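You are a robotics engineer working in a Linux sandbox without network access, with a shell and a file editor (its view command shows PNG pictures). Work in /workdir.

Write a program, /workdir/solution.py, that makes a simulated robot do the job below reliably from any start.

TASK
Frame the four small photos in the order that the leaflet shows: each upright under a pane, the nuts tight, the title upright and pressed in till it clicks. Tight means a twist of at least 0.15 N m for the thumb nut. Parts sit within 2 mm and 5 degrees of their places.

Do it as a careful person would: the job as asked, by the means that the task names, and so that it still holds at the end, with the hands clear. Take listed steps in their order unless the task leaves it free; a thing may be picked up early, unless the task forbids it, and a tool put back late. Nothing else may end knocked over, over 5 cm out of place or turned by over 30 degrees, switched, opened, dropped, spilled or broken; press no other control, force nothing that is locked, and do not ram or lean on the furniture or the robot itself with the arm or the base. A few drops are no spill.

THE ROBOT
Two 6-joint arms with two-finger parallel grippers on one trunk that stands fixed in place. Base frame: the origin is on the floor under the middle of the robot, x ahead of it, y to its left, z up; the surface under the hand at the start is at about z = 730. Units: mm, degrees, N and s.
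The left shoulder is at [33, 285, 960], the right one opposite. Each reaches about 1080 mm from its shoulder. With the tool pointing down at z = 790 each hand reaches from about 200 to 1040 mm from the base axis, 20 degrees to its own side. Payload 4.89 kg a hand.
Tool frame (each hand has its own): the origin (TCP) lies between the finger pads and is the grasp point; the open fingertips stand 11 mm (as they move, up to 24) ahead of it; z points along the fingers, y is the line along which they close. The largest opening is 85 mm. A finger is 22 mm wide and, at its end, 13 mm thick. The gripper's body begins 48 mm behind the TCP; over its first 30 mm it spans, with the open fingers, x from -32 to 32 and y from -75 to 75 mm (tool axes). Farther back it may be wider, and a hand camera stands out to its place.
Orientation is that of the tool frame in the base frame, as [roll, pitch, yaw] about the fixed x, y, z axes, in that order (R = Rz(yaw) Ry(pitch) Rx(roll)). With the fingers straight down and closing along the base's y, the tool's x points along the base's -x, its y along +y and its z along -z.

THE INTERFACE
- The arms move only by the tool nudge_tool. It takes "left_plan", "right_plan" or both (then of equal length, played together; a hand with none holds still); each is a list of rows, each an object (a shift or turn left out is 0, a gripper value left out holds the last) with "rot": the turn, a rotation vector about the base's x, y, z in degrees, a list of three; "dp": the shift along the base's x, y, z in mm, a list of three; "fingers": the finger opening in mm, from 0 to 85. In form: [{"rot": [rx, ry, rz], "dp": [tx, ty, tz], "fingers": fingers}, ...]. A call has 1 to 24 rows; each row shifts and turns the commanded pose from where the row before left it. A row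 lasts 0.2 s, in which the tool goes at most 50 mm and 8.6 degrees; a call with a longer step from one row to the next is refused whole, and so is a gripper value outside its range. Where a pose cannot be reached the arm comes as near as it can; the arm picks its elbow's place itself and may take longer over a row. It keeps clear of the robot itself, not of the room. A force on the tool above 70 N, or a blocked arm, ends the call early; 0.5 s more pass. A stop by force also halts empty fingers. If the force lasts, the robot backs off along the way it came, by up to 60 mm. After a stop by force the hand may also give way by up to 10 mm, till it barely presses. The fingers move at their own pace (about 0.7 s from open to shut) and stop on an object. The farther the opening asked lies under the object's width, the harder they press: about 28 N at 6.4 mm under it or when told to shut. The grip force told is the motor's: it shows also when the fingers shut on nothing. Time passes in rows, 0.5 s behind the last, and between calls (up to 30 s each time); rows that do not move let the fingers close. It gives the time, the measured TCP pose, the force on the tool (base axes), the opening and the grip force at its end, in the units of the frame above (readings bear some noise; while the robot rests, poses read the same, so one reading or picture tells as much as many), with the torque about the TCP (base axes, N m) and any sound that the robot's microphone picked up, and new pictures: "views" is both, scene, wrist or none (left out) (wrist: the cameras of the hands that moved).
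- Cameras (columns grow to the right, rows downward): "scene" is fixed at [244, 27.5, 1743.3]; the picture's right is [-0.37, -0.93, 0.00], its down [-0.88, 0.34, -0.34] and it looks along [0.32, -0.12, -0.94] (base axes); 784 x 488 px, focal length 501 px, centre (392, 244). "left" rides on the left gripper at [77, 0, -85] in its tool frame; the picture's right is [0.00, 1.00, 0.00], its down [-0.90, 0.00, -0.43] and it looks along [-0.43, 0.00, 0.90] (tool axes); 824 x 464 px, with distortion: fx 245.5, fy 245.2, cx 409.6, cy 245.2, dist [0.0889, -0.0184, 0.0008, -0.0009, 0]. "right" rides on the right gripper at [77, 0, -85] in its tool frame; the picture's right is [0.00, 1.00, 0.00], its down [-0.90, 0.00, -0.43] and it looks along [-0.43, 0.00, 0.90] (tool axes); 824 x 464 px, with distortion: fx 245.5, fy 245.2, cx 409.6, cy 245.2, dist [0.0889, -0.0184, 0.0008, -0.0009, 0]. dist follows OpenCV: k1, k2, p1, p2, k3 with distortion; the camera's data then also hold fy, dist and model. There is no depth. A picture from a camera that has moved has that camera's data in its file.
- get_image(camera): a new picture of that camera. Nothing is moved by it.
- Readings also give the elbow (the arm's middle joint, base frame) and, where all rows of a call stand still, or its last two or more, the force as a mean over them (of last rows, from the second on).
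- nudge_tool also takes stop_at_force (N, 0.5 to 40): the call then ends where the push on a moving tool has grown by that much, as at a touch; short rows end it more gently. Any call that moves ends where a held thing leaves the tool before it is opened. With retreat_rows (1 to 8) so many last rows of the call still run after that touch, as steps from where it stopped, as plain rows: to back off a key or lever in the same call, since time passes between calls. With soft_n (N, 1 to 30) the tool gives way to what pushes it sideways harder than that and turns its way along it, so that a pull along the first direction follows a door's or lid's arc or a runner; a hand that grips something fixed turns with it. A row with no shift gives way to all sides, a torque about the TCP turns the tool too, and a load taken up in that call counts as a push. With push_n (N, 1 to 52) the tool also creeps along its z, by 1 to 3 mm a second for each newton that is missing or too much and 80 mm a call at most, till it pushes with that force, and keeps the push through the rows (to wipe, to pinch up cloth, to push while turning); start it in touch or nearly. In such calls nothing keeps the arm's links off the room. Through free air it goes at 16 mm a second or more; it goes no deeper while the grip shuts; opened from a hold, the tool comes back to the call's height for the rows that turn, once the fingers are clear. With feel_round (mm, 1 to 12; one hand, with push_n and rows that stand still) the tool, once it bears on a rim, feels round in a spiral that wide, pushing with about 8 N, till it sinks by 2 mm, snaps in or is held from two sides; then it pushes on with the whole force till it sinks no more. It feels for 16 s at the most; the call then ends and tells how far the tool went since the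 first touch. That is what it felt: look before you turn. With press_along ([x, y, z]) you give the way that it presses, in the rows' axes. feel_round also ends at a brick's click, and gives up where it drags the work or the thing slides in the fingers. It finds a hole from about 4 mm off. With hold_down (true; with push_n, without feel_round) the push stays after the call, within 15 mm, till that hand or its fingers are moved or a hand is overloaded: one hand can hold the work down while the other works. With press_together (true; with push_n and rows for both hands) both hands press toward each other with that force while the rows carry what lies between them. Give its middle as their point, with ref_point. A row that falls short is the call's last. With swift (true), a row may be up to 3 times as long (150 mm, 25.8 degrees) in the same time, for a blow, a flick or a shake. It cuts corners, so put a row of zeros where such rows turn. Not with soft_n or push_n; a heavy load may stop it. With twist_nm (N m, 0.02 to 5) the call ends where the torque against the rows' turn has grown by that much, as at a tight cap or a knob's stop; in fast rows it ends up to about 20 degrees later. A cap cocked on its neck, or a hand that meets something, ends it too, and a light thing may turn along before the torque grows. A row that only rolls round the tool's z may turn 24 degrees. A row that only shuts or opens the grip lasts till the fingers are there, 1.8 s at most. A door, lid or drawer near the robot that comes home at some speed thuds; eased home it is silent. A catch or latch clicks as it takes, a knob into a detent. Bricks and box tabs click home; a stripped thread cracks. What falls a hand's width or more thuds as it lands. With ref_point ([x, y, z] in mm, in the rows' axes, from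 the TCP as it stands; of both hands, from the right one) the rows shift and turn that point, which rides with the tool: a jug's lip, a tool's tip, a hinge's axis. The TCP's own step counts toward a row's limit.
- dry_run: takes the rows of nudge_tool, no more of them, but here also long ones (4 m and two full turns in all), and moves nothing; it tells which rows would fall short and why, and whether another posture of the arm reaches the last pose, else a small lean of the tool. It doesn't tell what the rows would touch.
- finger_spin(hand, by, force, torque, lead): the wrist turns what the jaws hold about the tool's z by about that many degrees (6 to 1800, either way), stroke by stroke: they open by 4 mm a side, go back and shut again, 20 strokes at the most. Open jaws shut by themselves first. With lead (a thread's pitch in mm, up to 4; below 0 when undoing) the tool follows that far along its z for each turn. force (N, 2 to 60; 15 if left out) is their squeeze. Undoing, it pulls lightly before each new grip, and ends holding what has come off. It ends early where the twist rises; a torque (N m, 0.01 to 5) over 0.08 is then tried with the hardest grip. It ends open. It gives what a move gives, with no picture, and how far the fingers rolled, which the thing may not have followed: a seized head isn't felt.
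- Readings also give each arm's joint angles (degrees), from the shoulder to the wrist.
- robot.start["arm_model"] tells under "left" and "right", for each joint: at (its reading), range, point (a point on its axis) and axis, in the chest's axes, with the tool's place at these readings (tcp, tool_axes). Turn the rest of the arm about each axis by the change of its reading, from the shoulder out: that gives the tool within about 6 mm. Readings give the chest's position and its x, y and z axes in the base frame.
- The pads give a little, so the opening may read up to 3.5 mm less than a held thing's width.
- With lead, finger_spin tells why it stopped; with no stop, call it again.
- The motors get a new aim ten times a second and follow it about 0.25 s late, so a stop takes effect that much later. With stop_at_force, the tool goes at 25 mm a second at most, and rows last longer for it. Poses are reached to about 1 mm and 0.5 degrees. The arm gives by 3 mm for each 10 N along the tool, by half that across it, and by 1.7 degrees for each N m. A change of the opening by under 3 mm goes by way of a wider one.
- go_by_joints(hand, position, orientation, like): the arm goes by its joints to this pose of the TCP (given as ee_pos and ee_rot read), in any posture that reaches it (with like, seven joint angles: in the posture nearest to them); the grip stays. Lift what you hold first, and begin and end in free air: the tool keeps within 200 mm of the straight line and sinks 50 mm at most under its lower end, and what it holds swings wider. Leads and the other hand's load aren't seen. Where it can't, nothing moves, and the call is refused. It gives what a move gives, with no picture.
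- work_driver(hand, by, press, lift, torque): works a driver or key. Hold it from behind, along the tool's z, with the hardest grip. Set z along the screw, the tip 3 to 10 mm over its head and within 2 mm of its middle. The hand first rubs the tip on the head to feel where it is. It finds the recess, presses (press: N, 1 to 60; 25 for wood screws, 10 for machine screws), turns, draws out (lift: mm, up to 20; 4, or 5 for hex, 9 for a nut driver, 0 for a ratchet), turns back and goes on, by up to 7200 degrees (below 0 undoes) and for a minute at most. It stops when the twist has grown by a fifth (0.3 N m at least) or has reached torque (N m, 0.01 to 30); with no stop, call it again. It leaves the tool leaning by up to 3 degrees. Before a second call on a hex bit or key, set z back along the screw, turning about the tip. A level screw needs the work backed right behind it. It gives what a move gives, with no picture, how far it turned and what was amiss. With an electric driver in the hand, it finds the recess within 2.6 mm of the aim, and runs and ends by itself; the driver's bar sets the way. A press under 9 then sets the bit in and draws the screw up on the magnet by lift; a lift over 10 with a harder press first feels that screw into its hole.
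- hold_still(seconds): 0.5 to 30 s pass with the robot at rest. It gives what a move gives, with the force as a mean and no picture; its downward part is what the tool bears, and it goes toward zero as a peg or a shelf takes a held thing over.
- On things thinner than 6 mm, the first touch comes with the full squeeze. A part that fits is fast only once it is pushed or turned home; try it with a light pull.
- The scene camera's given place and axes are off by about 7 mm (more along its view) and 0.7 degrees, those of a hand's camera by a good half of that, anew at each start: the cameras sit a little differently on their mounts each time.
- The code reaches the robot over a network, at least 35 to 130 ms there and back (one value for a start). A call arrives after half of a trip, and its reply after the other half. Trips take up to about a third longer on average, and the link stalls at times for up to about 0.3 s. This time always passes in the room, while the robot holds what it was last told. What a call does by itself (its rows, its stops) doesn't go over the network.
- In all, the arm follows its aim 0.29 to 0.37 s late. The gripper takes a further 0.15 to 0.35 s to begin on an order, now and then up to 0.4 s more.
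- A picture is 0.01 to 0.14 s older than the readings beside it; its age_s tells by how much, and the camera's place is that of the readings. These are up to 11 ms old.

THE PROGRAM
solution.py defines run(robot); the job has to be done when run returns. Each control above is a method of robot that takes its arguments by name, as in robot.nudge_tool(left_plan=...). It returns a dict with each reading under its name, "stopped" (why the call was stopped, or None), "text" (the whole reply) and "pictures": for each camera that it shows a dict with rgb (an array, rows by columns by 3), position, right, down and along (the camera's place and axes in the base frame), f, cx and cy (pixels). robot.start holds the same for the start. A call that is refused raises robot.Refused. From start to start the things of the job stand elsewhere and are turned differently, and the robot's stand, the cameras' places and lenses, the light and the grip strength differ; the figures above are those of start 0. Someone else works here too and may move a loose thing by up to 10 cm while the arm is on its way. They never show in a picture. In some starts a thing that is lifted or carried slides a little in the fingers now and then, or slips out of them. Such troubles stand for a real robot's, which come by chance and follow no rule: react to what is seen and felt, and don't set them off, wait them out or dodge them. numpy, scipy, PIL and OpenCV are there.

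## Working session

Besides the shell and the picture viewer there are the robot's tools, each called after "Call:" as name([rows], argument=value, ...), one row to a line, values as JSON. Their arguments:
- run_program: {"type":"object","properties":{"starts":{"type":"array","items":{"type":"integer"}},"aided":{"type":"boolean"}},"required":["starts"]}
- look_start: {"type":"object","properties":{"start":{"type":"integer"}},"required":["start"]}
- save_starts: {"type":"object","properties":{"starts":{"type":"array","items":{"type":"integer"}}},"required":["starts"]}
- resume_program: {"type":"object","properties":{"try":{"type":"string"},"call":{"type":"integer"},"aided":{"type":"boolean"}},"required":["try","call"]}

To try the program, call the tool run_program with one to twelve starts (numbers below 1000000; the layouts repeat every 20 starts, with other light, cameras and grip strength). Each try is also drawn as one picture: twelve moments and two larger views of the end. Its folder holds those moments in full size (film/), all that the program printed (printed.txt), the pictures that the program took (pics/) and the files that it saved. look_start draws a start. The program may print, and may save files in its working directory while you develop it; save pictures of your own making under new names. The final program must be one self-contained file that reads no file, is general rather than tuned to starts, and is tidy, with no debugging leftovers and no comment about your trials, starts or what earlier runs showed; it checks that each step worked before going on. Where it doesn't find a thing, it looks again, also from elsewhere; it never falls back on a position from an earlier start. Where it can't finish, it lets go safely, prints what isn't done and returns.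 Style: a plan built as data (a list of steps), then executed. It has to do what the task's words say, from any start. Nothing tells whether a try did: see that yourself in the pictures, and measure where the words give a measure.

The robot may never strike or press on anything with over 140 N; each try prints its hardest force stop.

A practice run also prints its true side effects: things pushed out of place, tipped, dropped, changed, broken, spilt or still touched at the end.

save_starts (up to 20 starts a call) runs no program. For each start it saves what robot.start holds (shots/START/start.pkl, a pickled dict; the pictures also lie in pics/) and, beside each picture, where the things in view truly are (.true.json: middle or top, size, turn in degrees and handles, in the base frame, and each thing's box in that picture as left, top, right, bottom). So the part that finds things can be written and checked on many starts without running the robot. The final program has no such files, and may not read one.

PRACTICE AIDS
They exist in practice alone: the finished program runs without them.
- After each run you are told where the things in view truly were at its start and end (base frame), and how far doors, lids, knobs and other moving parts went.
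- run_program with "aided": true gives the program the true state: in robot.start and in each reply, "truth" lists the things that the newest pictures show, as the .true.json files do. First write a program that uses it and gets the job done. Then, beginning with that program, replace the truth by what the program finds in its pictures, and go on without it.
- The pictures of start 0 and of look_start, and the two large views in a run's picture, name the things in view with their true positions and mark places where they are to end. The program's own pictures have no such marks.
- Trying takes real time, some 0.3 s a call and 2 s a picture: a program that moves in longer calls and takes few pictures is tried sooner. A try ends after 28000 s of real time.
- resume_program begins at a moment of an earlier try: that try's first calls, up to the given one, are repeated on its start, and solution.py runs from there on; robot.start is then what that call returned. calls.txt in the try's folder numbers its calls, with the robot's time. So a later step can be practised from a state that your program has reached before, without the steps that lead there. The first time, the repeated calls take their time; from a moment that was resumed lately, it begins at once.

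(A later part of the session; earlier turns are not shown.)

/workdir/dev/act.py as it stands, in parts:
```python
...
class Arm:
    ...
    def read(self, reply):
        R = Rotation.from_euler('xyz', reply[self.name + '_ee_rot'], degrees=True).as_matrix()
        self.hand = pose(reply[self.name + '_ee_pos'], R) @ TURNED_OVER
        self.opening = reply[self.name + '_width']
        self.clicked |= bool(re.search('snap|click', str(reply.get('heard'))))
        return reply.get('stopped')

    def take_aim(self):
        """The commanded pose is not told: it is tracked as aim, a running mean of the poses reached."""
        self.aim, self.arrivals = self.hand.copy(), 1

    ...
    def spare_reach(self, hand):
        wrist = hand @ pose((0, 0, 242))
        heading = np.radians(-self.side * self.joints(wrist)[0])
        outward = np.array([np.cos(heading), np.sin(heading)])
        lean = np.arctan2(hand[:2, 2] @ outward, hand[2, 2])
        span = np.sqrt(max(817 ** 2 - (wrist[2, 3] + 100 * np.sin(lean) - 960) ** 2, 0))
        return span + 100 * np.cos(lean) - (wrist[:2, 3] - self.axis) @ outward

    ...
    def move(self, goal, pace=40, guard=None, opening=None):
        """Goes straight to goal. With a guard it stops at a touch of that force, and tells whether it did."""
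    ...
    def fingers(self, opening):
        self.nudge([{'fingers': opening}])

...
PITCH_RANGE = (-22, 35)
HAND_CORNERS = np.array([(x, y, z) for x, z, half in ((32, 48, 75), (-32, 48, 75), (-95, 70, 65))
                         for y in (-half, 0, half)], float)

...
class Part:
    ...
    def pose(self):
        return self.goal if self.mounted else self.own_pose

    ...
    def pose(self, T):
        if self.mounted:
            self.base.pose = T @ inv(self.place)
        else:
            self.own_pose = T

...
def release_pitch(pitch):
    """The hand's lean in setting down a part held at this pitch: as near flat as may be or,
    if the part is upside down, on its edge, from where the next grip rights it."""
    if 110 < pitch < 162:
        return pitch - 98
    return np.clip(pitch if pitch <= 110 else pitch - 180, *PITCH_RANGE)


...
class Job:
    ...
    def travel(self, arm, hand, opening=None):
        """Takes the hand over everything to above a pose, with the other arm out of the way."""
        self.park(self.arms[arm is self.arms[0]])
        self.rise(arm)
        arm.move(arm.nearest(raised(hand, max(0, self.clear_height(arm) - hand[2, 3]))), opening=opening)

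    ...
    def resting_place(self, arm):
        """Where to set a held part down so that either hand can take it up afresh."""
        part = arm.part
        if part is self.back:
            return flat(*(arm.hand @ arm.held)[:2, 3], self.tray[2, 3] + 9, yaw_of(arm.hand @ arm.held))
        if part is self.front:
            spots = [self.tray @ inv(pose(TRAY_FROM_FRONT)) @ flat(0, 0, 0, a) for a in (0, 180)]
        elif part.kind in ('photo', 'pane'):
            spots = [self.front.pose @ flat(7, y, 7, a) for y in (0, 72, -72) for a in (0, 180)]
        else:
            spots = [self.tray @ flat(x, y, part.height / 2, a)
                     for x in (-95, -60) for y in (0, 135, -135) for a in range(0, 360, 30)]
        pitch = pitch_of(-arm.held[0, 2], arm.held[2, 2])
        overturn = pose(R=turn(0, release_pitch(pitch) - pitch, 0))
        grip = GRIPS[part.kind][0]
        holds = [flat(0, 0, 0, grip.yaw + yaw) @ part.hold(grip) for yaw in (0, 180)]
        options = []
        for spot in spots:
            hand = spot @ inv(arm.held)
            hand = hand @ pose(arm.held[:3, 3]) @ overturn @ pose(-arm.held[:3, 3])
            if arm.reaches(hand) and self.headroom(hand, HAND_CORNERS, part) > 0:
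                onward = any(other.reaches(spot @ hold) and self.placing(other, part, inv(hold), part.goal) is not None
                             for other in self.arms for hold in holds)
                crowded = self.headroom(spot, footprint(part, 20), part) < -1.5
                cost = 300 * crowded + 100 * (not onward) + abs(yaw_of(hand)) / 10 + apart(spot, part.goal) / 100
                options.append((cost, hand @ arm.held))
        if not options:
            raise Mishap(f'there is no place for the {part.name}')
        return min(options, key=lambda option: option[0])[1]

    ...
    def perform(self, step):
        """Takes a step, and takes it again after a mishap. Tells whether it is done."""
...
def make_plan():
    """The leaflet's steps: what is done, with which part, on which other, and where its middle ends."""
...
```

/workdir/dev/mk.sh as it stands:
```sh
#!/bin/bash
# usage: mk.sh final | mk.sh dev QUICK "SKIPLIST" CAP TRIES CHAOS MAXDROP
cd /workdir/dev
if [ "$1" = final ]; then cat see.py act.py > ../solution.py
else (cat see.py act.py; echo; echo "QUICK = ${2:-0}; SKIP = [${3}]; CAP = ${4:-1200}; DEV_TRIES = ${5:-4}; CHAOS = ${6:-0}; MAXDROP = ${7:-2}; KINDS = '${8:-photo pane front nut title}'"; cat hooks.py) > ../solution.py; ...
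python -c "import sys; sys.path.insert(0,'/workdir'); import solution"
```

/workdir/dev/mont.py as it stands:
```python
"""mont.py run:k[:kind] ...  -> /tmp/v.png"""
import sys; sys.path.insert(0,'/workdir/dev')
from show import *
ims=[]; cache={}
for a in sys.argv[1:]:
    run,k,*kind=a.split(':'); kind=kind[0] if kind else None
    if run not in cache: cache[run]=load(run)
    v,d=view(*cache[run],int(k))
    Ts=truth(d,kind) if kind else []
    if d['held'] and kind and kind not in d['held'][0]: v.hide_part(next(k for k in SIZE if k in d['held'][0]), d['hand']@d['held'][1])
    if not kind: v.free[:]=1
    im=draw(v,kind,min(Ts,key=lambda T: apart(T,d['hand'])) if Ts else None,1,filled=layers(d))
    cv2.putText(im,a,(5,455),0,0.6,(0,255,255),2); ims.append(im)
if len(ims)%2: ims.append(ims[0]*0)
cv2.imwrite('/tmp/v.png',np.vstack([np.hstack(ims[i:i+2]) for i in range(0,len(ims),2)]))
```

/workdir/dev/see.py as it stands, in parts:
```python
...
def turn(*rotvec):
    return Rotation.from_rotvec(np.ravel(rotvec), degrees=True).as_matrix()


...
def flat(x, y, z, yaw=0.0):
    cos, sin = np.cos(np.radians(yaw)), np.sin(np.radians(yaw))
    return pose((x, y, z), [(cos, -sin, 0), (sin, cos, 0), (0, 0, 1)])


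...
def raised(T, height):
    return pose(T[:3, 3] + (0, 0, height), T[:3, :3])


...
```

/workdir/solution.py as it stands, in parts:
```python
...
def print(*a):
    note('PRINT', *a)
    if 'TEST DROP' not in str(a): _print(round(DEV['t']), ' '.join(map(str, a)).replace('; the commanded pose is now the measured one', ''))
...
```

```bash
cd /workdir; awk '$1>=118 && $1<=150' runs/019_start178/notes.txt | cut -c1-230 | head -40; echo ......; awk '$1>=362 && $1<=560' runs/019_start178/notes.txt | grep -v 'inspect front\|grounded front\|look\|      \. ' | cut -c1-200
```

```text
 118.6       . 59 r nudge_ 4 [0. 0. 6.] []  -> [632.3 -15.4 779.9] [-179.7   -0.1 -178.6] F [-0.2 -0.4 -0.7] w 28.9   
 119.9       . 60 r nudge_ 3 [ 0.   0.  30.8] []  -> [633.2 -15.4 810.9] [-179.7   -0.1 -178.6] F [-0.2 -0.1 -2.4] w 28.9   
 121.8       . 61 r nudge_ 6 [176.8   4.5   0.1] []  -> [807.9 -11.5 813.8] [-179.9    0.  -178.7] F [ 0.1 -0.1 -1.9] w 28.9   
 121.8     look 22
 121.8     fit check_seat front [807.3 -12.2 793.9] y1.4 t0.4 moved [-0.3 -0.7 -0.1] agree 0.88 sight 0.58 err [-0.7 -0.2 -0.1] yaw 0.4 truetilt 0
 121.8     fit check_seat front [807.1 -10.7 794. ] y1.2 t0.1 moved [-0.4  0.9 -0. ] agree 0.79 sight 0.6 err [-0.9  1.3 -0. ] yaw 0.2 truetilt 0
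 121.8   seat True [ -0.7   0.9 -19.8] y-0.1 t0.0
 121.8   fetched; home hand [809.5 -11.1 783. ] y1.4 t0.0
 123.0       . 63 r nudge_ 2 [ 0.7 -0.6 -6.7] []  -> [809.4 -11.7 807. ] [-179.9    0.  -178.7] F [-0.2  0.2 -1.1] w 28.9   
 125.4       . 64 r nudge_ 24 [  0.    0.1 -23.6] [] {'stop_at_force': 7} -> [810.3 -11.4 799.8] [-179.8    0.  -178.7] F [-0.6  1.2  0.6] w 28.9 stopped in r  
 130.7       . 65 r nudge_ 3 [0 0 0] [] {'push_n': 9, 'feel_round': 3} -> [809.  -13.4 781.5] [ 179.2    0.8 -177.5] F [-1.  -0.9  1.5] w 29.1 stopped in row 3 (right hand): it sank and bears again, or is held from two sides; the 
 132.6       . 66 r nudge_ 1 [0 0 0] [37]  -> [809.  -13.4 781.5] [ 179.2    0.8 -177.5] F [ 0.5 -0.1 -0.3] w 37.3   
 133.8       . 67 r nudge_ 3 [ 0.   0.  29.7] []  -> [808.5 -14.  811.6] [ 179.2    0.8 -177.5] F [-0.2 -0.8  0.8] w 37.3   
 135.5       . 68 r nudge_ 2 [ 0.  0. 30.] [85]  -> [808.7 -12.9 839. ] [ 179.2    0.9 -177.5] F [ 0.6  0.3 -0.6] w 85.1   
 135.5     look 23
 135.5     fit confirm front [808.1 -12.8 763.2] y2.3 t0.0 moved [-0.7 -2.6 -0. ] agree 0.69 sight 0.9 err [-0.9  0.2  1.2] yaw 0.3 truetilt 0
 135.5 PRINT front: the front is not seen in its place
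 136.9       . 70 r nudge_ 3 [ 14.8 -38.8  51.1] [85]  -> [825.  -49.7 890.1] [-179.9    0.   179.9] F [-1.   0.7  0.7] w 85.1   
 136.9     look 24
 138.2       . 72 r nudge_ 3 [ -0.4  39.4 -29.6] [85]  -> [822.9 -11.  860.1] [-179.8    0.  -180. ] F [-0.6 -0.3  0.2] w 85.1   
 138.2     look 25
 138.2     fit inspect front [809.  -13.3 761.9] y2.3 t0.5 moved [ 0.5 -1.   0.2] agree 0.96 sight 0.97 err [-0.  -0.3 -0.1] yaw 0.3 truetilt 0
 138.2     fit inspect front [809.  -13.3 761.9] y2.3 t0.5 moved [ 0.5 -1.   8.2] agree 0.96 sight 0.97 err [-0.  -0.3 -0.1] yaw 0.3 truetilt 0
 138.2     fit inspect front [809.  -13.3 761.9] y2.3 t0.5 moved [ 0.5 -1.  -7.8] agree 0.96 sight 0.97 err [-0.  -0.3 -0.1] yaw 0.3 truetilt 0
 138.2     fit grounded front [809.  -13.2 761.9] y2.3 t0.0 moved [0.  0.1 0. ] agree 0.95 sight 0.97 err [-0.  -0.2 -0.1] yaw 0.3 truetilt 0
 138.2   inspect front right True [809.  -13.2 761.9] y2.3 t0.0
 138.2 STEP nut 1
 142.2       . 74 r nudge_ 2 [ 0.   0.  38.6] []  -> [825.4 -10.7 899.9] [-179.9    0.  -180. ] F [0.  0.5 1. ] w 85.1   
 146.3       . 75 r nudge_ 17 [-373.8 -508.3  100. ] []  -> [ 449.4 -522.7 1000.9] [-179.9    0.  -180. ] F [-0.2  0.5 -0.2] w 85.1   
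 149.5       . 76 l nudge_ 12 [ 361.3 -106.  -175. ] [85]  -> [815.9 413.1 822.6] [-180.    -0.3  179.7] F [-0.2  0.1  0.8] w 85.1   
 149.5     look 26
......
 373.1   set down [663.8 121.6 744.8] y28.8 t179.1
 391.1     fit_nut [663.7 121.2 744.2] y-112.8 t4.9 0.95 1.0 err [-0.3  0.2  0.2] yaw -127.8 truetilt 180
 391.1     fit grounded nut [663.3 120.9 745.2] y-113.2 t0.0 moved [-0.4 -0.3 -0. ] agree 0.92 sight 1.0 err [-0.7 -0.1  1.2] yaw -128.2 truetilt 180
 391.1   inspect nut 3 right True [663.3 120.9 745.2] y-148.9 t180.0
 403.3   took nut 3 right held [ -1.7   0.  -23.7] y0.0 t158.3 direct False cost 682.47
 417.2   set down [628.9 120.8 744.2] y-29.4 t98.7
 421.2     fit_nut [621.8 125.4 757.4] y-69.5 t70.1 0.25 1.0 err [ 0.8 -2.6 13.4] yaw -47.5 truetilt 180
 421.2   inspect nut 3 right False [628.9 120.6 760.8] y-29.9 t98.5
 433.1   search nut 3 [619.2 127.  744.6] y0.0 t0.0 err [-1.8 -1.   0.6] yaw 22.0 truetilt 180
 436.7     fit_nut [621.5 127.7 743.6] y172.0 t2.8 0.93 1.0 err [ 0.5 -0.3 -0.4] yaw -166.0 truetilt 180
 436.7     fit grounded nut [620.7 127.9 745.2] y176.7 t0.0 moved [-0.8  0.2 -0. ] agree 0.9 sight 1.0 err [-0.3 -0.1  1.2] yaw -161.3 truetilt 180
 436.7   inspect nut 3 left True [620.7 127.9 745.2] y176.7 t0.0
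 446.3   took nut 3 left held [  0.6   0.  -20.2] y0.0 t0.0 direct True cost 19.04
 450.7     fit check_seat nut [744.  131.9 790.3] y-2.1 t2.1 moved [-0.5 -0.4 -0.1] agree 0.78 sight 0.65 err [-1.  -0.1  1.3] yaw 15.9 truetilt 180
 450.7     fit check_seat nut [743.9 131.8 790.5] y13.6 t0.2 moved [-0.6 -0.5 -0. ] agree 0.78 sight 0.69 err [-1.1 -0.2  1.5] yaw 31.6 truetilt 180
 450.7   seat True [  0.6   0.  -20.2] y0.0 t0.0
 450.7     fit track front [808.7 -14.8 761.9] y3.0 t0.0 moved [ 1.5  0.8 -0. ] agree 0.84 sight 0.43 err [-0.3  1.2 -0.1] yaw -0.0 truetilt 0
 450.7   fetched; home hand [747.5 130.3 792.1] y3.5 t0.0
 457.8 PRINT nut 3: the nut 3 slides over the thread, so it is upside down
 469.4   set down [663.8 121.6 744.8] y28.8 t179.1
 490.5     fit_nut [663.6 121.2 743.1] y-40.6 t4.4 0.94 1.0 err [-0.4  0.2 -0.9] yaw -19.6 truetilt 180
 490.5     fit grounded nut [664.7 121.  745.2] y-39.7 t0.0 moved [ 1.1 -0.2 -0. ] agree 0.88 sight 1.0 err [0.7 0.  1.2] yaw -18.7 truetilt 180
 490.5   inspect nut 3 right True [664.7 121.  745.2] y-36.3 t180.0
 507.4   took nut 3 right held [  0.4   0.  -22.6] y0.0 t158.2 direct False cost 682.31
 520.4   set down [628.9 120.8 744.2] y-29.4 t98.7
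 524.4     fit_nut [633.4 120.9 751.5] y155.2 t89.2 0.87 1.0 err [-0.6 -0.1  1.5] yaw -178.8 truetilt 90
 524.4   inspect nut 3 right True [633.4 120.9 751.5] y155.2 t90.0
 534.2   took nut 3 right held [  0.2   0.  -19.8] y0.0 t68.5 direct False cost 237.4
 548.6   set down [628.9 120.8 744.2] y1.3 t34.4
 552.4     fit_nut [632.4 119.3 743.8] y-104.4 t2.3 0.97 1.0 err [-0.6 -0.7 -0.2] yaw -159.4 truetilt 0
 552.4     fit grounded nut [631.7 119.  745.2] y-103.5 t0.0 moved [-0.6 -0.3 -0. ] agree 0.95 sight 1.0 err [-1.3 -1.   1.2] yaw -158.5 truetilt 0
 552.4   inspect nut 3 right True [631.7 119.  745.2] y-103.5 t0.0
```

```bash
cd /workdir; awk '($1>=400 && $1<=418) || ($1>=507 && $1<=521)' runs/019_start178/notes.txt | cut -c1-230; grep felt runs/019_start178/notes.txt | head -3; awk '$1>=30 && $1<=62' runs/019_start178/notes.txt | cut -c1-230 | grep -B6 -A3 felt
```

```text
 400.0       . 193 r nudge_ 7 [  0.    0.1 -33.9] [] {'stop_at_force': 6} -> [655.6 119.4 777.2] [ 179.8   21.7 -173.1] F [ 0.5 -0.4  0.1] w 32.8   
 401.9       . 194 r nudge_ 6 [  0.   0. -10.] [] {'stop_at_force': 5} -> [656.3 119.7 767.5] [ 179.8   21.7 -173.1] F [-1.1 -0.1  0.7] w 32.8   
 403.3       . 195 r nudge_ 1 [0 0 0] [12]  -> [656.2 119.7 767.8] [ 179.8   21.7 -173.1] F [0.  0.9 1.1] w 21.6   
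 403.3   took nut 3 right held [ -1.7   0.  -23.7] y0.0 t158.3 direct False cost 682.47
 404.8       . 196 r nudge_ 4 [0. 0. 6.] []  -> [655.3 120.7 773.7] [ 179.8   21.7 -173.1] F [-0.6 -0.8  0. ] w 21.6   
 406.4       . 197 r nudge_ 4 [ 0.   0.  40.5] []  -> [652.8 120.4 813. ] [ 179.8   21.7 -173.1] F [-0.8  0.4 -0.5] w 21.6   
 409.9       . 198 r nudge_ 12 [-6.8 -9.6  0.2] []  -> [648.3 110.7 814.6] [178.1 -60.1 152.6] F [ 0.5 -0.9 -0.6] w 21.6   
 412.3       . 199 r nudge_ 9 [ -0.2  -0.  -40.6] [] {'stop_at_force': 5} -> [648.5 110.6 772.6] [178.1 -60.1 152.7] F [ 0.9  0.4 -0.4] w 21.6   
 413.8       . 200 r nudge_ 23 [  0.    0.  -22.6] [] {'stop_at_force': 3} -> [647.5 110.2 771.2] [178.3 -59.8 152.6] F [-1.   0.   1.3] w 21.6 stopped in r  
 415.9       . 201 r nudge_ 1 [0 0 0] [29]  -> [649.1 110.7 770.4] [177.9 -59.4 152.6] F [ 0.1 -0.1  0.4] w 28.9   
 417.2       . 202 r nudge_ 3 [ 0.  0. 40.] []  -> [648.1 109.7 810.1] [177.7 -59.8 153.4] F [0.1 0.3 0.9] w 28.9   
 417.2   set down [628.9 120.8 744.2] y-29.4 t98.7
 507.4       . 251 r nudge_ 1 [0 0 0] [12]  -> [656.1 119.5 766. ] [ 179.9   21.8 -174.6] F [ 0.7 -0.3  0.8] w 22.0   
 507.4   took nut 3 right held [  0.4   0.  -22.6] y0.0 t158.2 direct False cost 682.31
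 508.9       . 252 r nudge_ 4 [0. 0. 6.] []  -> [656.3 119.4 771.9] [ 179.9   21.8 -174.6] F [-0.1  0.  -0.6] w 22.0   
 510.2       . 253 r nudge_ 3 [ 0.  0. 39.] []  -> [654.8 119.4 810.9] [ 179.9   21.8 -174.6] F [0.5 0.6 0. ] w 22.0   
 513.7       . 254 r nudge_ 12 [-10.   -8.5   0.2] []  -> [645.7 110.5 811.4] [178.3 -59.7 152.7] F [-0.2  0.5 -0.4] w 22.0   
 516.0       . 255 r nudge_ 8 [  0.    0.2 -37.3] [] {'stop_at_force': 5} -> [646.6 109.1 773.4] [178.3 -59.7 152.7] F [-0.1 -0.1  0. ] w 22.0   
 517.7       . 256 r nudge_ 23 [  0.    0.  -22.6] [] {'stop_at_force': 3} -> [646.9 110.3 771. ] [178.2 -59.4 152.8] F [-1.3 -0.4  1.8] w 22.0 stopped in r  
 518.9       . 257 r nudge_ 1 [0 0 0] [29]  -> [647.  110.2 770.6] [177.9 -59.8 153. ] F [ 0.2  0.5 -0.4] w 29.5   
 520.4       . 258 r nudge_ 4 [ 0.   0.  40.2] []  -> [646.2 108.9 811.4] [177.9 -59.8 153.1] F [-1.2 -0.9 -0.2] w 29.5   
 520.4   set down [628.9 120.8 744.2] y-29.4 t98.7
  36.2   felt 758.7 at [631.9 -14.2 757.4] y1.3 t0.9
  30.3       . 18 l nudge_ 6 [  0.2  -0.3 -21.4] [] {'stop_at_force': 3} -> [630.9 -13.  788.8] [ 179.9    0.  -179.9] F [ 0.3 -0.7  0.4] w 0.2   
  33.0       . 19 l nudge_ 21 [  0.   0. -16.] [] {'stop_at_force': 3} -> [631.8 -12.6 782.8] [ 179.9    0.  -179.9] F [ 0.  -0.4 -0.9] w 0.2 stopped in r  
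  34.3       . 20 l nudge_ 3 [ 0.   0.  28.2] []  -> [633.5 -12.3 811. ] [ 179.9    0.1 -179.9] F [-0.2 -0.4 -1.1] w 0.2   
  36.2       . 21 l nudge_ 1 [0 0 0] [85]  -> [633.5 -12.3 810.9] [ 179.9    0.  -179.9] F [ 0.5 -0.2  0.9] w 85.1   
  36.2   felt 758.7 at [631.9 -14.2 757.4] y1.3 t0.9
  36.2   calibrate [-2.4 -2.7  4.7] [631.9 -14.2 753.7] y1.3 t0.9 0.94 err [-0.1 -0.2 -0.3] yaw 0.3 truetilt 0
  40.0       . 22 l nudge_ 12 [285.2 255.4 173.2] [85]  -> [916.1 241.6 983.4] [ 179.8    0.7 -178.6] F [-0.3  0.4  0.2] w 85.1   
  40.0     look 7
```

```bash
cd /workdir/dev; awk '($1>=417 && $1<=422) || ($1>=520 && $1<=525)' ../runs/019_start178/notes.txt | grep look; cat ../runs/019_start178/calls.txt | sed -n 198,203p; ls ../runs/019_start178/film; python mont.py 019_start178:45 019_start178:46 019_start178:56 019_start178:57
```

```text
 419.8     look 47
 421.2     look 48
 523.1     look 58
 524.4     look 59
198 409.9 s nudge_tool
199 412.3 s nudge_tool
200 413.8 s nudge_tool
201 415.9 s nudge_tool
202 417.2 s nudge_tool
203 419.8 s nudge_tool
00_0s.png
01_28s.png
02_56s.png
03_107s.png
04_138s.png
05_186s.png
06_234s.png
07_305s.png
08_383s.png
09_478s.png
10_595s.png
11_704s.png
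```

View /tmp/v.png

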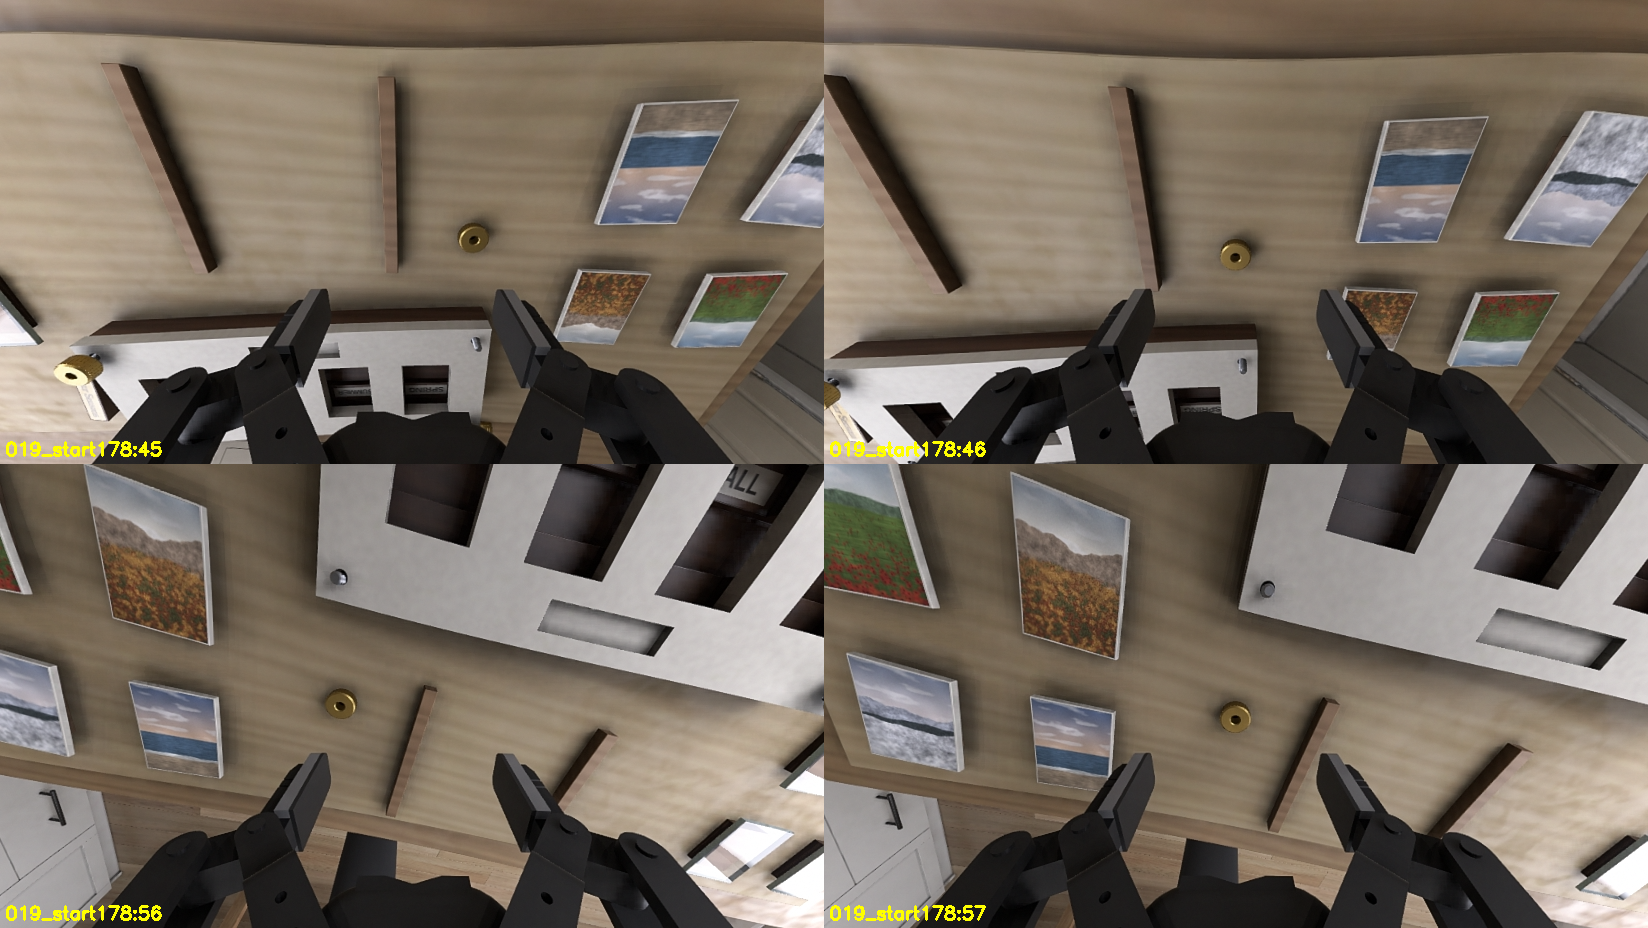

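```bash
cd /workdir/dev; cat see.py act.py > ../solution.py; cat >> ../solution.py <<'E'

def run(robot):
    np.set_printoptions(precision=2, suppress=True)
    arm = Arm(robot, 'right')
    arm.move(flat(800, -330, 860, 0)); arm.fingers(22)
    for yaw, pitch in (90, 0), (90, 35), (90, 45), (90, 52), (90, 60), (-90, 60):
        x = 850; y = -330 if yaw > 0 else -290
        h = flat(x, y - (50 if yaw > 0 else 0), 790, yaw) @ pose(R=turn(0, pitch, 0))
        if yaw < 0: arm.move(flat(800, -330, 900, 0))
        arm.move(raised(h, 30)); arm.move(h)
        t = arm.move(raised(h, -40), pace=1, guard=3)
        z = arm.hand[2, 3]
        r = robot.nudge_tool(right_plan=[{'dp': [0, 0, -1]}] * 2 + [{'dp': [0, 0, 0]}] * 4)
        print(yaw, pitch, t, z, 'expected', round(739 + 24 * np.cos(np.radians(pitch)) + 11 * np.sin(np.radians(pitch)), 1), r['right_wrist_force'], r['right_moment'])
        arm.read(r); arm.take_aim(); arm.move(raised(h, 30))
E
```

```text
(no output)
```

Call:
run_program(starts=[158], aided=true)

```text
start 158: the program ran to its end; ended at 88 s after 39 calls; force stops 0; side effects: none; picture: runs/020_start158/film.png
truly, at the start (base frame, mm): pocketed back board middle [809.0, -10.0, 757.0], turned -89.0 degrees; small poppy photo middle [719.0, 323.0, 751.0], turned -85.0 degrees; acrylic pane middle [625.0, -349.0, 751.0], turned -92.0 degrees; small beach photo middle [611.0, 225.0, 751.0], turned -88.0 degrees; acrylic pane middle [622.0, -254.0, 751.0], turned -90.0 degrees; small autumn photo middle [721.0, 228.0, 751.0], turned -91.0 degrees; acrylic pane middle [735.0, -347.0, 751.0], turned -88.0 degrees; small snow photo middle [609.0, 320.0, 751.0], turned -94.0 degrees; acrylic pane middle [732.0, -252.0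, 751.0], turned -86.0 degrees; four-window front middle [632.0, -14.0, 754.0], turned -89.0 degrees; thumb nut middle [809.0, 365.0, 744.0], turned -176.0 degrees; thumb nut middle [904.0, 165.0, 740.0], turned -143.0 degrees; thumb nut middle [788.0, 289.0, 744.0], turned 27.0 degrees; thumb nut middle [910.0, 121.0, 741.0], turned -92.0 degrees; title plate middle [835.0, -218.0, 745.0], turned -11.0 degrees; seasons frame parts board middle [727.0, -12.0, 739.0], turned -89.0 degrees
truly, at the end (base frame, mm): pocketed back board middle [809.0, -10.0, 757.0], turned -89.0 degrees; small poppy photo middle [719.0, 323.0, 751.0], turned -85.0 degrees; acrylic pane middle [625.0, -349.0, 751.0], turned -92.0 degrees; small beach photo middle [611.0, 225.0, 751.0], turned -88.0 degrees; acrylic pane middle [622.0, -254.0, 751.0], turned -90.0 degrees; small autumn photo middle [721.0, 228.0, 751.0], turned -91.0 degrees; acrylic pane middle [735.0, -347.0, 751.0], turned -88.0 degrees; small snow photo middle [609.0, 320.0, 751.0], turned -94.0 degrees; acrylic pane middle [732.0, -252.0, 751.0], turned -86.0 degrees; four-window front middle [632.0, -14.0, 754.0], turned -89.0 degrees; thumb nut middle [809.0, 365.0, 744.0], turned -176.0 degrees; thumb nut middle [904.0, 165.0, 740.0], turned -144.0 degrees; thumb nut middle [788.0, 289.0, 744.0], turned 27.0 degrees; thumb nut middle [910.0, 121.0, 741.0], turned -92.0 degrees; title plate middle [835.0, -218.0, 745.0], turned -11.0 degrees; round foot middle [820.0, -495.0, 739.0], turned -90.0 degrees
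90 0 True 762.9 expected 763.0 [-1.0, -0.1, 4.0] [0.0, 0.07, -0.02]
90 35 True 765.0 expected 765.0 [-1.0, 0.2, 4.6] [0.0, 0.02, -0.03]
90 45 True 763.9 expected 763.7 [-0.7, -1.3, 4.1] [-0.02, 0.0, -0.02]
90 52 True 762.6 expected 762.4 [-0.5, 0.2, 3.9] [-0.07, -0.02, -0.04]
90 60 True 760.3 expected 760.5 [-0.9, -0.4, 4.9] [-0.1, 0.06, -0.03]
-90 60 True 760.7 expected 760.5 [0.2, 0.1, 3.3] [0.02, 0.08, 0.0]
```

```bash
cd /workdir/dev; cat see.py act.py > ../solution.py; cat >> ../solution.py <<'E'

def run(robot):
    np.set_printoptions(precision=2, suppress=True)
    plan = make_plan(); job = Job(robot, plan)
    for step in plan:
        if step.part in (None, 'back', 'front'): job.perform(step)
    arm = job.arms[1]
    job.travel(arm, flat(648, 110, 830), opening=22)
    for yaw, pitch, x in (-27, 60, 648), (-27, 52, 648), (-27, 60, 630), (-60, 60, 648), (-90, 60, 630):
        h = flat(x, 110, 785, yaw) @ pose(R=turn(0, pitch, 0))
        arm.move(raised(h, 30)); arm.move(h, pace=5, guard=5)
        t = arm.move(raised(h, -40), pace=1, guard=3)
        z = arm.hand[2, 3]
        r = robot.nudge_tool(right_plan=[{'dp': [0, 0, -1]}] * 2 + [{'dp': [0, 0, 0]}] * 4, views='scene')
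        robot.get_image(camera='left')
        print(yaw, pitch, t, z, 'expected', round(739 + 24 * np.cos(np.radians(pitch)) + 11 * np.sin(np.radians(pitch)), 1), r['right_wrist_force'], r['right_moment'], r['right_joint angles'])
        arm.read(r); arm.take_aim(); arm.move(raised(h, 30))
E
```

```text
(no output)
```

Call:
run_program(starts=[158], aided=true)

```text
start 158: the program ran to its end; ended at 201 s after 103 calls; force stops 0; side effects: none; picture: runs/021_start158/film.png
truly, at the start (base frame, mm): pocketed back board middle [809.0, -10.0, 757.0], turned -89.0 degrees; small poppy photo middle [719.0, 323.0, 751.0], turned -85.0 degrees; acrylic pane middle [625.0, -349.0, 751.0], turned -92.0 degrees; small beach photo middle [611.0, 225.0, 751.0], turned -88.0 degrees; acrylic pane middle [622.0, -254.0, 751.0], turned -90.0 degrees; small autumn photo middle [721.0, 228.0, 751.0], turned -91.0 degrees; acrylic pane middle [735.0, -347.0, 751.0], turned -88.0 degrees; small snow photo middle [609.0, 320.0, 751.0], turned -94.0 degrees; acrylic pane middle [732.0, -252.0, 751.0], turned -86.0 degrees; four-window front middle [632.0, -14.0, 754.0], turned -89.0 degrees; thumb nut middle [809.0, 365.0, 744.0], turned -176.0 degrees; thumb nut middle [904.0, 165.0, 740.0], turned -143.0 degrees; thumb nut middle [788.0, 289.0, 744.0], turned 27.0 degrees; thumb nut middle [910.0, 121.0, 741.0], turned -92.0 degrees; title plate middle [835.0, -218.0, 745.0], turned -11.0 degrees; seasons frame parts board middle [727.0, -12.0, 739.0], turned -89.0 degrees
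truly, at the end (base frame, mm): pocketed back board middle [809.0, -10.0, 757.0], turned -89.0 degrees; small poppy photo middle [719.0, 323.0, 751.0], turned -85.0 degrees; small beach photo middle [611.0, 225.0, 751.0], turned -88.0 degrees; small autumn photo middle [721.0, 228.0, 751.0], turned -91.0 degrees; acrylic pane middle [735.0, -347.0, 751.0], turned -88.0 degrees; small snow photo middle [609.0, 320.0, 751.0], turned -94.0 degrees; acrylic pane middle [732.0, -252.0, 751.0], turned -86.0 degrees; four-window front middle [810.0, -10.0, 762.0], turned -89.0 degrees; thumb nut middle [809.0, 365.0, 744.0], turned -176.0 degrees; thumb nut middle [904.0, 165.0, 740.0], turned -143.0 degrees; thumb nut middle [788.0, 289.0, 744.0], turned 27.0 degrees; thumb nut middle [910.0, 121.0, 741.0], turned -92.0 degrees; title plate middle [835.0, -218.0, 745.0], turned -11.0 degrees; seasons frame parts board middle [727.0, -12.0, 739.0], turned -89.0 degrees; seasons frame leaflet middle [1063.0, 53.0, 863.0], turned -99.0 degrees
-27 60 True 770.9 expected 760.5 [2.1, 0.5, 2.9] [-0.09, -0.28, 0.09] [20.8, 85.6, 0.0, 7.9, 44.6, 50.6, 29.0]
-27 52 True 762.4 expected 762.4 [-0.5, 1.0, 4.4] [0.03, 0.09, -0.01] [21.4, 75.3, 0.0, 28.6, 63.0, 53.2, 34.6]
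-27 60 True 760.3 expected 760.5 [0.0, -0.5, 4.8] [0.07, 0.05, 0.0] [21.1, 78.2, 0.0, 25.1, 54.1, 50.0, 29.0]
-60 60 True 760.5 expected 760.5 [-1.5, -1.0, 4.9] [0.09, 0.0, 0.02] [16.8, 60.6, 0.0, 69.0, 107.5, 32.5, 64.4]
-90 60 True 760.6 expected 760.5 [-1.2, -0.8, 5.5] [0.03, 0.01, 0.0] [17.6, 58.9, 0.0, 92.6, 179.1, 34.5, 122.5]
```

```bash
cd /workdir/dev; python - <<'E'
s=open('act.py').read()
def rep(a,b,n=1):
    global s
    assert s.count(a)==n,(a,s.count(a)); s=s.replace(a,b)
rep('''HAND_CORNERS = np.array([(x, y, z) for x, z, half in ((32, 48, 75), (-32, 48, 75), (-95, 70, 65))
                         for y in (-half, 0, half)], float)''','''HAND_CORNERS = np.array([(x, y, z) for x, z, half in ((32, 48, 75), (-32, 48, 75), (-95, 70, 65), (68, 95, 55))
                         for y in np.linspace(-half, half, 7)])''')
rep("return pitch - 98","return pitch - 102")
rep('''                options.append((cost, hand @ arm.held))''','''                options.append((cost + max(0, 30 - arm.spare_reach(hand)), hand @ arm.held))''')
open('act.py','w').write(s)
E
./mk.sh dev 0 "" 2800 10
```

```text
(no output)
```

Call:
run_program(starts=[198,144,146,148,150,151])

```text
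start 198: the program ran to its end; ended at 1680 s after 544 calls; force stops 0; side effects: none; picture: runs/022_start198/film.png
truly, at the start (base frame, mm): pocketed back board middle [809.0, -10.0, 757.0], turned -89.0 degrees; small poppy photo middle [719.0, 323.0, 751.0], turned -85.0 degrees; acrylic pane middle [625.0, -349.0, 751.0], turned -92.0 degrees; small beach photo middle [611.0, 225.0, 751.0], turned -88.0 degrees; acrylic pane middle [622.0, -254.0, 751.0], turned -90.0 degrees; small autumn photo middle [721.0, 228.0, 751.0], turned -91.0 degrees; acrylic pane middle [735.0, -347.0, 751.0], turned -88.0 degrees; small snow photo middle [609.0, 320.0, 751.0], turned -94.0 degrees; acrylic pane middle [732.0, -252.0, 751.0], turned -86.0 degrees; four-window front middle [632.0, -14.0, 754.0], turned -89.0 degrees; thumb nut middle [809.0, 365.0, 744.0], turned -176.0 degrees; thumb nut middle [904.0, 165.0, 740.0], turned -143.0 degrees; thumb nut middle [788.0, 289.0, 744.0], turned 27.0 degrees; thumb nut middle [910.0, 121.0, 741.0], turned -92.0 degrees; title plate middle [835.0, -218.0, 745.0], turned -11.0 degrees; seasons frame parts board middle [727.0, -12.0, 739.0], turned -89.0 degrees
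truly, at the end (base frame, mm): pocketed back board middle [811.0, -13.0, 757.0], turned -88.0 degrees; small poppy photo middle [815.0, 94.0, 751.0], turned -88.0 degrees; acrylic pane middle [817.0, 22.0, 755.0], turned -88.0 degrees; small beach photo middle [817.0, 23.0, 751.0], turned -88.0 degrees; acrylic pane middle [819.0, -49.0, 755.0], turned -88.0 degrees; small autumn photo middle [819.0, -49.0, 751.0], turned -88.0 degrees; acrylic pane middle [821.0, -121.0, 755.0], turned -88.0 degrees; small snow photo middle [821.0, -121.0, 751.0], turned -88.0 degrees; acrylic pane middle [815.0, 94.0, 755.0], turned -88.0 degrees; four-window front middle [811.0, -14.0, 762.0], turned -88.0 degrees; thumb nut middle [859.0, 136.0, 772.0], turned 169.0 degrees; thumb nut middle [869.0, -159.0, 772.0], turned -164.0 degrees; thumb nut middle [763.0, -163.0, 772.0], turned 15.0 degrees; thumb nut middle [753.0, 133.0, 772.0], turned -121.0 degrees; title plate middle [765.0, -15.0, 768.0], turned -88.0 degrees
1022 nut 3: the nut 3 slides over the thread, so it is upside down
1680 end; drops 0 feels 6 cpu 85 pics 95

start 144: the program ran to its end; ended at 1545 s after 471 calls; force stops 0; side effects: none; picture: runs/022_start144/film.png
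truly, at the start (base frame, mm): pocketed back board middle [707.0, 0.0, 757.0], turned -90.0 degrees; small poppy photo middle [625.0, 335.0, 751.0], turned -86.0 degrees; acrylic pane middle [515.0, -335.0, 751.0], turned -93.0 degrees; small beach photo middle [515.0, 240.0, 751.0], turned -89.0 degrees; acrylic pane middle [515.0, -240.0, 751.0], turned -91.0 degrees; small autumn photo middle [625.0, 240.0, 751.0], turned -92.0 degrees; acrylic pane middle [625.0, -335.0, 751.0], turned -89.0 degrees; small snow photo middle [515.0, 335.0, 751.0], turned -95.0 degrees; acrylic pane middle [625.0, -240.0, 751.0], turned -87.0 degrees; four-window front middle [530.0, 0.0, 754.0], turned -90.0 degrees; thumb nut middle [877.0, 281.0, 735.0], turned 91.0 degrees; thumb nut middle [724.0, 405.0, 741.0], turned -8.0 degrees; thumb nut middle [801.0, 408.0, 740.0], turned -56.0 degrees; thumb nut middle [768.0, 206.0, 744.0], turned -178.0 degrees; title plate middle [774.0, -338.0, 745.0], turned -99.0 degrees; seasons frame parts board middle [625.0, 0.0, 739.0], turned -90.0 degrees
truly, at the end (base frame, mm): pocketed back board middle [710.0, -8.0, 757.0], turned -90.0 degrees; small poppy photo middle [717.0, 101.0, 751.0], turned -90.0 degrees; acrylic pane middle [717.0, 29.0, 755.0], turned -90.0 degrees; small beach photo middle [717.0, 29.0, 751.0], turned -90.0 degrees; acrylic pane middle [717.0, -115.0, 755.0], turned -90.0 degrees; small autumn photo middle [717.0, -43.0, 751.0], turned -90.0 degrees; acrylic pane middle [717.0, -43.0, 755.0], turned -90.0 degrees; small snow photo middle [717.0, -116.0, 751.0], turned -90.0 degrees; acrylic pane middle [717.0, 101.0, 755.0], turned -90.0 degrees; four-window front middle [710.0, -7.0, 762.0],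 turned -90.0 degrees; thumb nut middle [657.0, -155.0, 772.0], turned 80.0 degrees; thumb nut middle [763.0, -156.0, 772.0], turned 64.0 degrees; thumb nut middle [657.0, 141.0, 772.0], turned -4.0 degrees; thumb nut middle [763.0, 140.0, 772.0], turned 166.0 degrees; title plate middle [664.0, -7.0, 768.0], turned -90.0 degrees; round foot middle [720.0, -495.0, 739.0], turned -90.0 degrees
1545 end; drops 0 feels 8 cpu 70 pics 84

start 146: the program ran to its end; ended at 1630 s after 587 calls; force stops 0; side effects: none; picture: runs/022_start146/film.png
truly, at the start (base frame, mm): pocketed back board middle [691.0, 95.0, 757.0], turned -91.0 degrees; small poppy photo middle [614.0, 431.0, 751.0], turned -87.0 degrees; acrylic pane middle [493.0, -237.0, 751.0], turned -94.0 degrees; small beach photo middle [503.0, 338.0, 751.0], turned -90.0 degrees; acrylic pane middle [495.0, -142.0, 751.0], turned -92.0 degrees; small autumn photo middle [613.0, 336.0, 751.0], turned -93.0 degrees; acrylic pane middle [603.0, -238.0, 751.0], turned -90.0 degrees; small snow photo middle [505.0, 433.0, 751.0], turned -96.0 degrees; acrylic pane middle [605.0, -143.0, 751.0], turned -88.0 degrees; four-window front middle [514.0, 98.0, 754.0], turned -91.0 degrees; thumb nut middle [694.0, 493.0, 744.0], turned -179.0 degrees; thumb nut middle [785.0, 341.0, 744.0], turned 131.0 degrees; thumb nut middle [717.0, 353.0, 744.0], turned 54.0 degrees; thumb nut middle [809.0, 446.0, 735.0], turned 36.0 degrees; title plate middle [714.0, -128.0, 745.0], turned 35.0 degrees; seasons frame leaflet middle [938.0, 177.0, 863.0], turned -83.0 degrees
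truly, at the end (base frame, mm): pocketed back board middle [693.0, 100.0, 757.0], turned -92.0 degrees; small poppy photo middle [703.0, 208.0, 751.0], turned -92.0 degrees; acrylic pane middle [699.0, 63.0, 755.0], turned -92.0 degrees; small beach photo middle [701.0, 136.0, 751.0], turned -92.0 degrees; acrylic pane middle [698.0, -9.0, 755.0], turned -92.0 degrees; small autumn photo middle [700.0, 64.0, 751.0], turned -92.0 degrees; acrylic pane middle [701.0, 135.0, 755.0], turned -92.0 degrees; small snow photo middle [697.0, -9.0, 751.0], turned -91.0 degrees; acrylic pane middle [703.0, 208.0, 755.0], turned -92.0 degrees; four-window front middle [693.0, 99.0, 762.0], turned -91.0 degrees; thumb nut middle [742.0, -50.0, 772.0], turned 173.0 degrees; thumb nut middle [636.0, -47.0, 772.0], turned 118.0 degrees; thumb nut middle [750.0, 246.0, 772.0], turned 38.0 degrees; thumb nut middle [644.0, 249.0, 772.0], turned 19.0 degrees; title plate middle [647.0, 101.0, 768.0], turned -91.0 degrees; ball bead middle [720.0, -565.0, 744.0], turned -90.0 degrees
193 fall photo: stopped in row 9 (left hand): the held thing left the tool
542 front: the front is not in the fingers
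604 front: the front is not seen in its place
685 nut 1: stopped in row 4 (left hand): the held thing left the tool
1361 nut 4: stopped in row 8 (left hand): the held thing left the tool
1630 end; drops 0 feels 8 cpu 87 pics 124

start 148: the program ran to its end; ended at 1458 s after 446 calls; force stops 0; side effects: none; picture: runs/022_start148/film.png
truly, at the start (base frame, mm): pocketed back board middle [796.0, 51.0, 757.0], turned -90.0 degrees; small poppy photo middle [716.0, 386.0, 751.0], turned -86.0 degrees; acrylic pane middle [602.0, -283.0, 751.0], turned -93.0 degrees; small beach photo middle [605.0, 292.0, 751.0], turned -89.0 degrees; acrylic pane middle [603.0, -188.0, 751.0], turned -91.0 degrees; small autumn photo middle [715.0, 291.0, 751.0], turned -92.0 degrees; acrylic pane middle [712.0, -284.0, 751.0], turned -89.0 degrees; small snow photo middle [606.0, 387.0, 751.0], turned -95.0 degrees; acrylic pane middle [713.0, -189.0, 751.0], turned -87.0 degrees; four-window front middle [619.0, 52.0, 754.0], turned -90.0 degrees; thumb nut middle [900.0, 337.0, 739.0], turned -169.0 degrees; thumb nut middle [836.0, 353.0, 744.0], turned -170.0 degrees; thumb nut middle [900.0, 233.0, 739.0], turned -171.0 degrees; thumb nut middle [761.0, 447.0, 744.0], turned 37.0 degrees; title plate middle [847.0, -197.0, 745.0], turned 138.0 degrees; seasons frame parts board middle [714.0, 51.0, 739.0], turned -90.0 degrees
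truly, at the end (base frame, mm): pocketed back board middle [793.0, 46.0, 757.0], turned -91.0 degrees; small poppy photo middle [803.0, 154.0, 751.0], turned -91.0 degrees; acrylic pane middle [801.0, 82.0, 755.0], turned -91.0 degrees; small beach photo middle [801.0, 81.0, 751.0], turned -91.0 degrees; acrylic pane middle [800.0, 10.0, 755.0], turned -91.0 degrees; small autumn photo middle [799.0, 9.0, 751.0], turned -91.0 degrees; acrylic pane middle [797.0, -63.0, 755.0], turned -91.0 degrees; small snow photo middle [798.0, -63.0, 751.0], turned -91.0 degrees; acrylic pane middle [803.0, 153.0, 755.0], turned -91.0 degrees; four-window front middle [793.0, 45.0, 762.0], turned -91.0 degrees; thumb nut middle [744.0, 195.0, 772.0], turned -168.0 degrees; thumb nut middle [850.0, 192.0, 772.0], turned 171.0 degrees; thumb nut middle [842.0, -104.0, 772.0], turned 14.0 degrees; thumb nut middle [736.0, -101.0, 772.0], turned 21.0 degrees; title plate middle [747.0, 46.0, 768.0], turned -91.0 degrees
1458 end; drops 0 feels 5 cpu 71 pics 84

start 150: the program ran to its end; ended at 1518 s after 470 calls; force stops 0; side effects: none; picture: runs/022_start150/film.png
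truly, at the start (base frame, mm): pocketed back board middle [749.0, -42.0, 757.0], turned -90.0 degrees; small poppy photo middle [670.0, 294.0, 751.0], turned -86.0 degrees; acrylic pane middle [555.0, -375.0, 751.0], turned -93.0 degrees; small beach photo middle [559.0, 200.0, 751.0], turned -89.0 degrees; acrylic pane middle [555.0, -280.0, 751.0], turned -91.0 degrees; small autumn photo middle [669.0, 199.0, 751.0], turned -92.0 degrees; acrylic pane middle [665.0, -376.0, 751.0], turned -89.0 degrees; small snow photo middle [560.0, 295.0, 751.0], turned -95.0 degrees; acrylic pane middle [665.0, -281.0, 751.0], turned -87.0 degrees; four-window front middle [572.0, -40.0, 754.0], turned -90.0 degrees; thumb nut middle [852.0, 178.0, 740.0], turned -172.0 degrees; thumb nut middle [663.0, 358.0, 744.0], turned -161.0 degrees; thumb nut middle [748.0, 250.0, 744.0], turned 175.0 degrees; thumb nut middle [744.0, 204.0, 744.0], turned -54.0 degrees; title plate middle [826.0, -265.0, 745.0], turned -21.0 degrees; seasons frame parts board middle [667.0, -41.0, 739.0], turned -90.0 degrees
truly, at the end (base frame, mm): pocketed back board middle [742.0, -46.0, 757.0], turned -91.0 degrees; small poppy photo middle [751.0, 62.0, 751.0], turned -91.0 degrees; acrylic pane middle [751.0, 62.0, 755.0], turned -91.0 degrees; small beach photo middle [750.0, -10.0, 751.0], turned -91.0 degrees; acrylic pane middle [748.0, -154.0, 755.0], turned -91.0 degrees; small autumn photo middle [749.0, -82.0, 751.0], turned -91.0 degrees; acrylic pane middle [750.0, -10.0, 755.0], turned -91.0 degrees; small snow photo middle [747.0, -154.0, 751.0], turned -91.0 degrees; acrylic pane middle [749.0, -82.0, 755.0], turned -91.0 degrees; four-window front middle [743.0, -45.0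, 762.0], turned -91.0 degrees; thumb nut middle [793.0, -194.0, 772.0], turned 172.0 degrees; thumb nut middle [798.0, 102.0, 772.0], turned 178.0 degrees; thumb nut middle [692.0, 103.0, 772.0], turned 155.0 degrees; thumb nut middle [687.0, -193.0, 772.0], turned -75.0 degrees; title plate middle [697.0, -44.0, 768.0], turned -91.0 degrees; round foot middle [770.0, -495.0, 739.0], turned -90.0 degrees
1518 end; drops 0 feels 10 cpu 74 pics 89

start 151: the program ran to its end; ended at 1585 s after 513 calls; force stops 0; side effects: none; picture: runs/022_start151/film.png
truly, at the start (base frame, mm): pocketed back board middle [802.0, 7.0, 757.0], turned -89.0 degrees; small poppy photo middle [715.0, 341.0, 751.0], turned -85.0 degrees; acrylic pane middle [614.0, -331.0, 751.0], turned -92.0 degrees; small beach photo middle [607.0, 244.0, 751.0], turned -88.0 degrees; acrylic pane middle [613.0, -236.0, 751.0], turned -90.0 degrees; small autumn photo middle [717.0, 246.0, 751.0], turned -91.0 degrees; acrylic pane middle [724.0, -329.0, 751.0], turned -88.0 degrees; small snow photo middle [605.0, 339.0, 751.0], turned -94.0 degrees; acrylic pane middle [723.0, -234.0, 751.0], turned -86.0 degrees; four-window front middle [625.0, 4.0, 754.0], turned -89.0 degrees; thumb nut middle [806.0, 217.0, 744.0], turned -60.0 degrees; thumb nut middle [873.0, 308.0, 744.0], turned 52.0 degrees; thumb nut middle [543.0, 270.0, 744.0], turned -89.0 degrees; thumb nut middle [868.0, 244.0, 744.0], turned -162.0 degrees; title plate middle [871.0, -293.0, 745.0], turned -74.0 degrees; seasons frame parts board middle [720.0, 6.0, 739.0], turned -89.0 degrees
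truly, at the end (base frame, mm): pocketed back board middle [798.0, -2.0, 757.0], turned -90.0 degrees; small poppy photo middle [806.0, 106.0, 751.0], turned -91.0 degrees; acrylic pane middle [805.0, 34.0, 755.0], turned -90.0 degrees; small beach photo middle [805.0, 34.0, 751.0], turned -90.0 degrees; acrylic pane middle [806.0, 106.0, 755.0], turned -91.0 degrees; small autumn photo middle [804.0, -38.0, 751.0], turned -90.0 degrees; acrylic pane middle [804.0, -38.0, 755.0], turned -90.0 degrees; small snow photo middle [804.0, -110.0, 751.0], turned -90.0 degrees; acrylic pane middle [804.0, -110.0, 755.0], turned -90.0 degrees; four-window front middle [797.0, -2.0, 762.0], turned -90.0 degrees; thumb nut middle [852.0, 146.0, 772.0], turned -82.0 degrees; thumb nut middle [850.0, -150.0, 772.0], turned 23.0 degrees; thumb nut middle [746.0, 147.0, 772.0], turned -96.0 degrees; thumb nut middle [744.0, -149.0, 772.0], turned -178.0 degrees; title plate middle [751.0, -2.0, 768.0], turned -90.0 degrees
1290 nut 4: the nut 4 is not in the fingers
1318 nut 4: the nut 4 is not in the fingers
1585 end; drops 0 feels 6 cpu 77 pics 101
```

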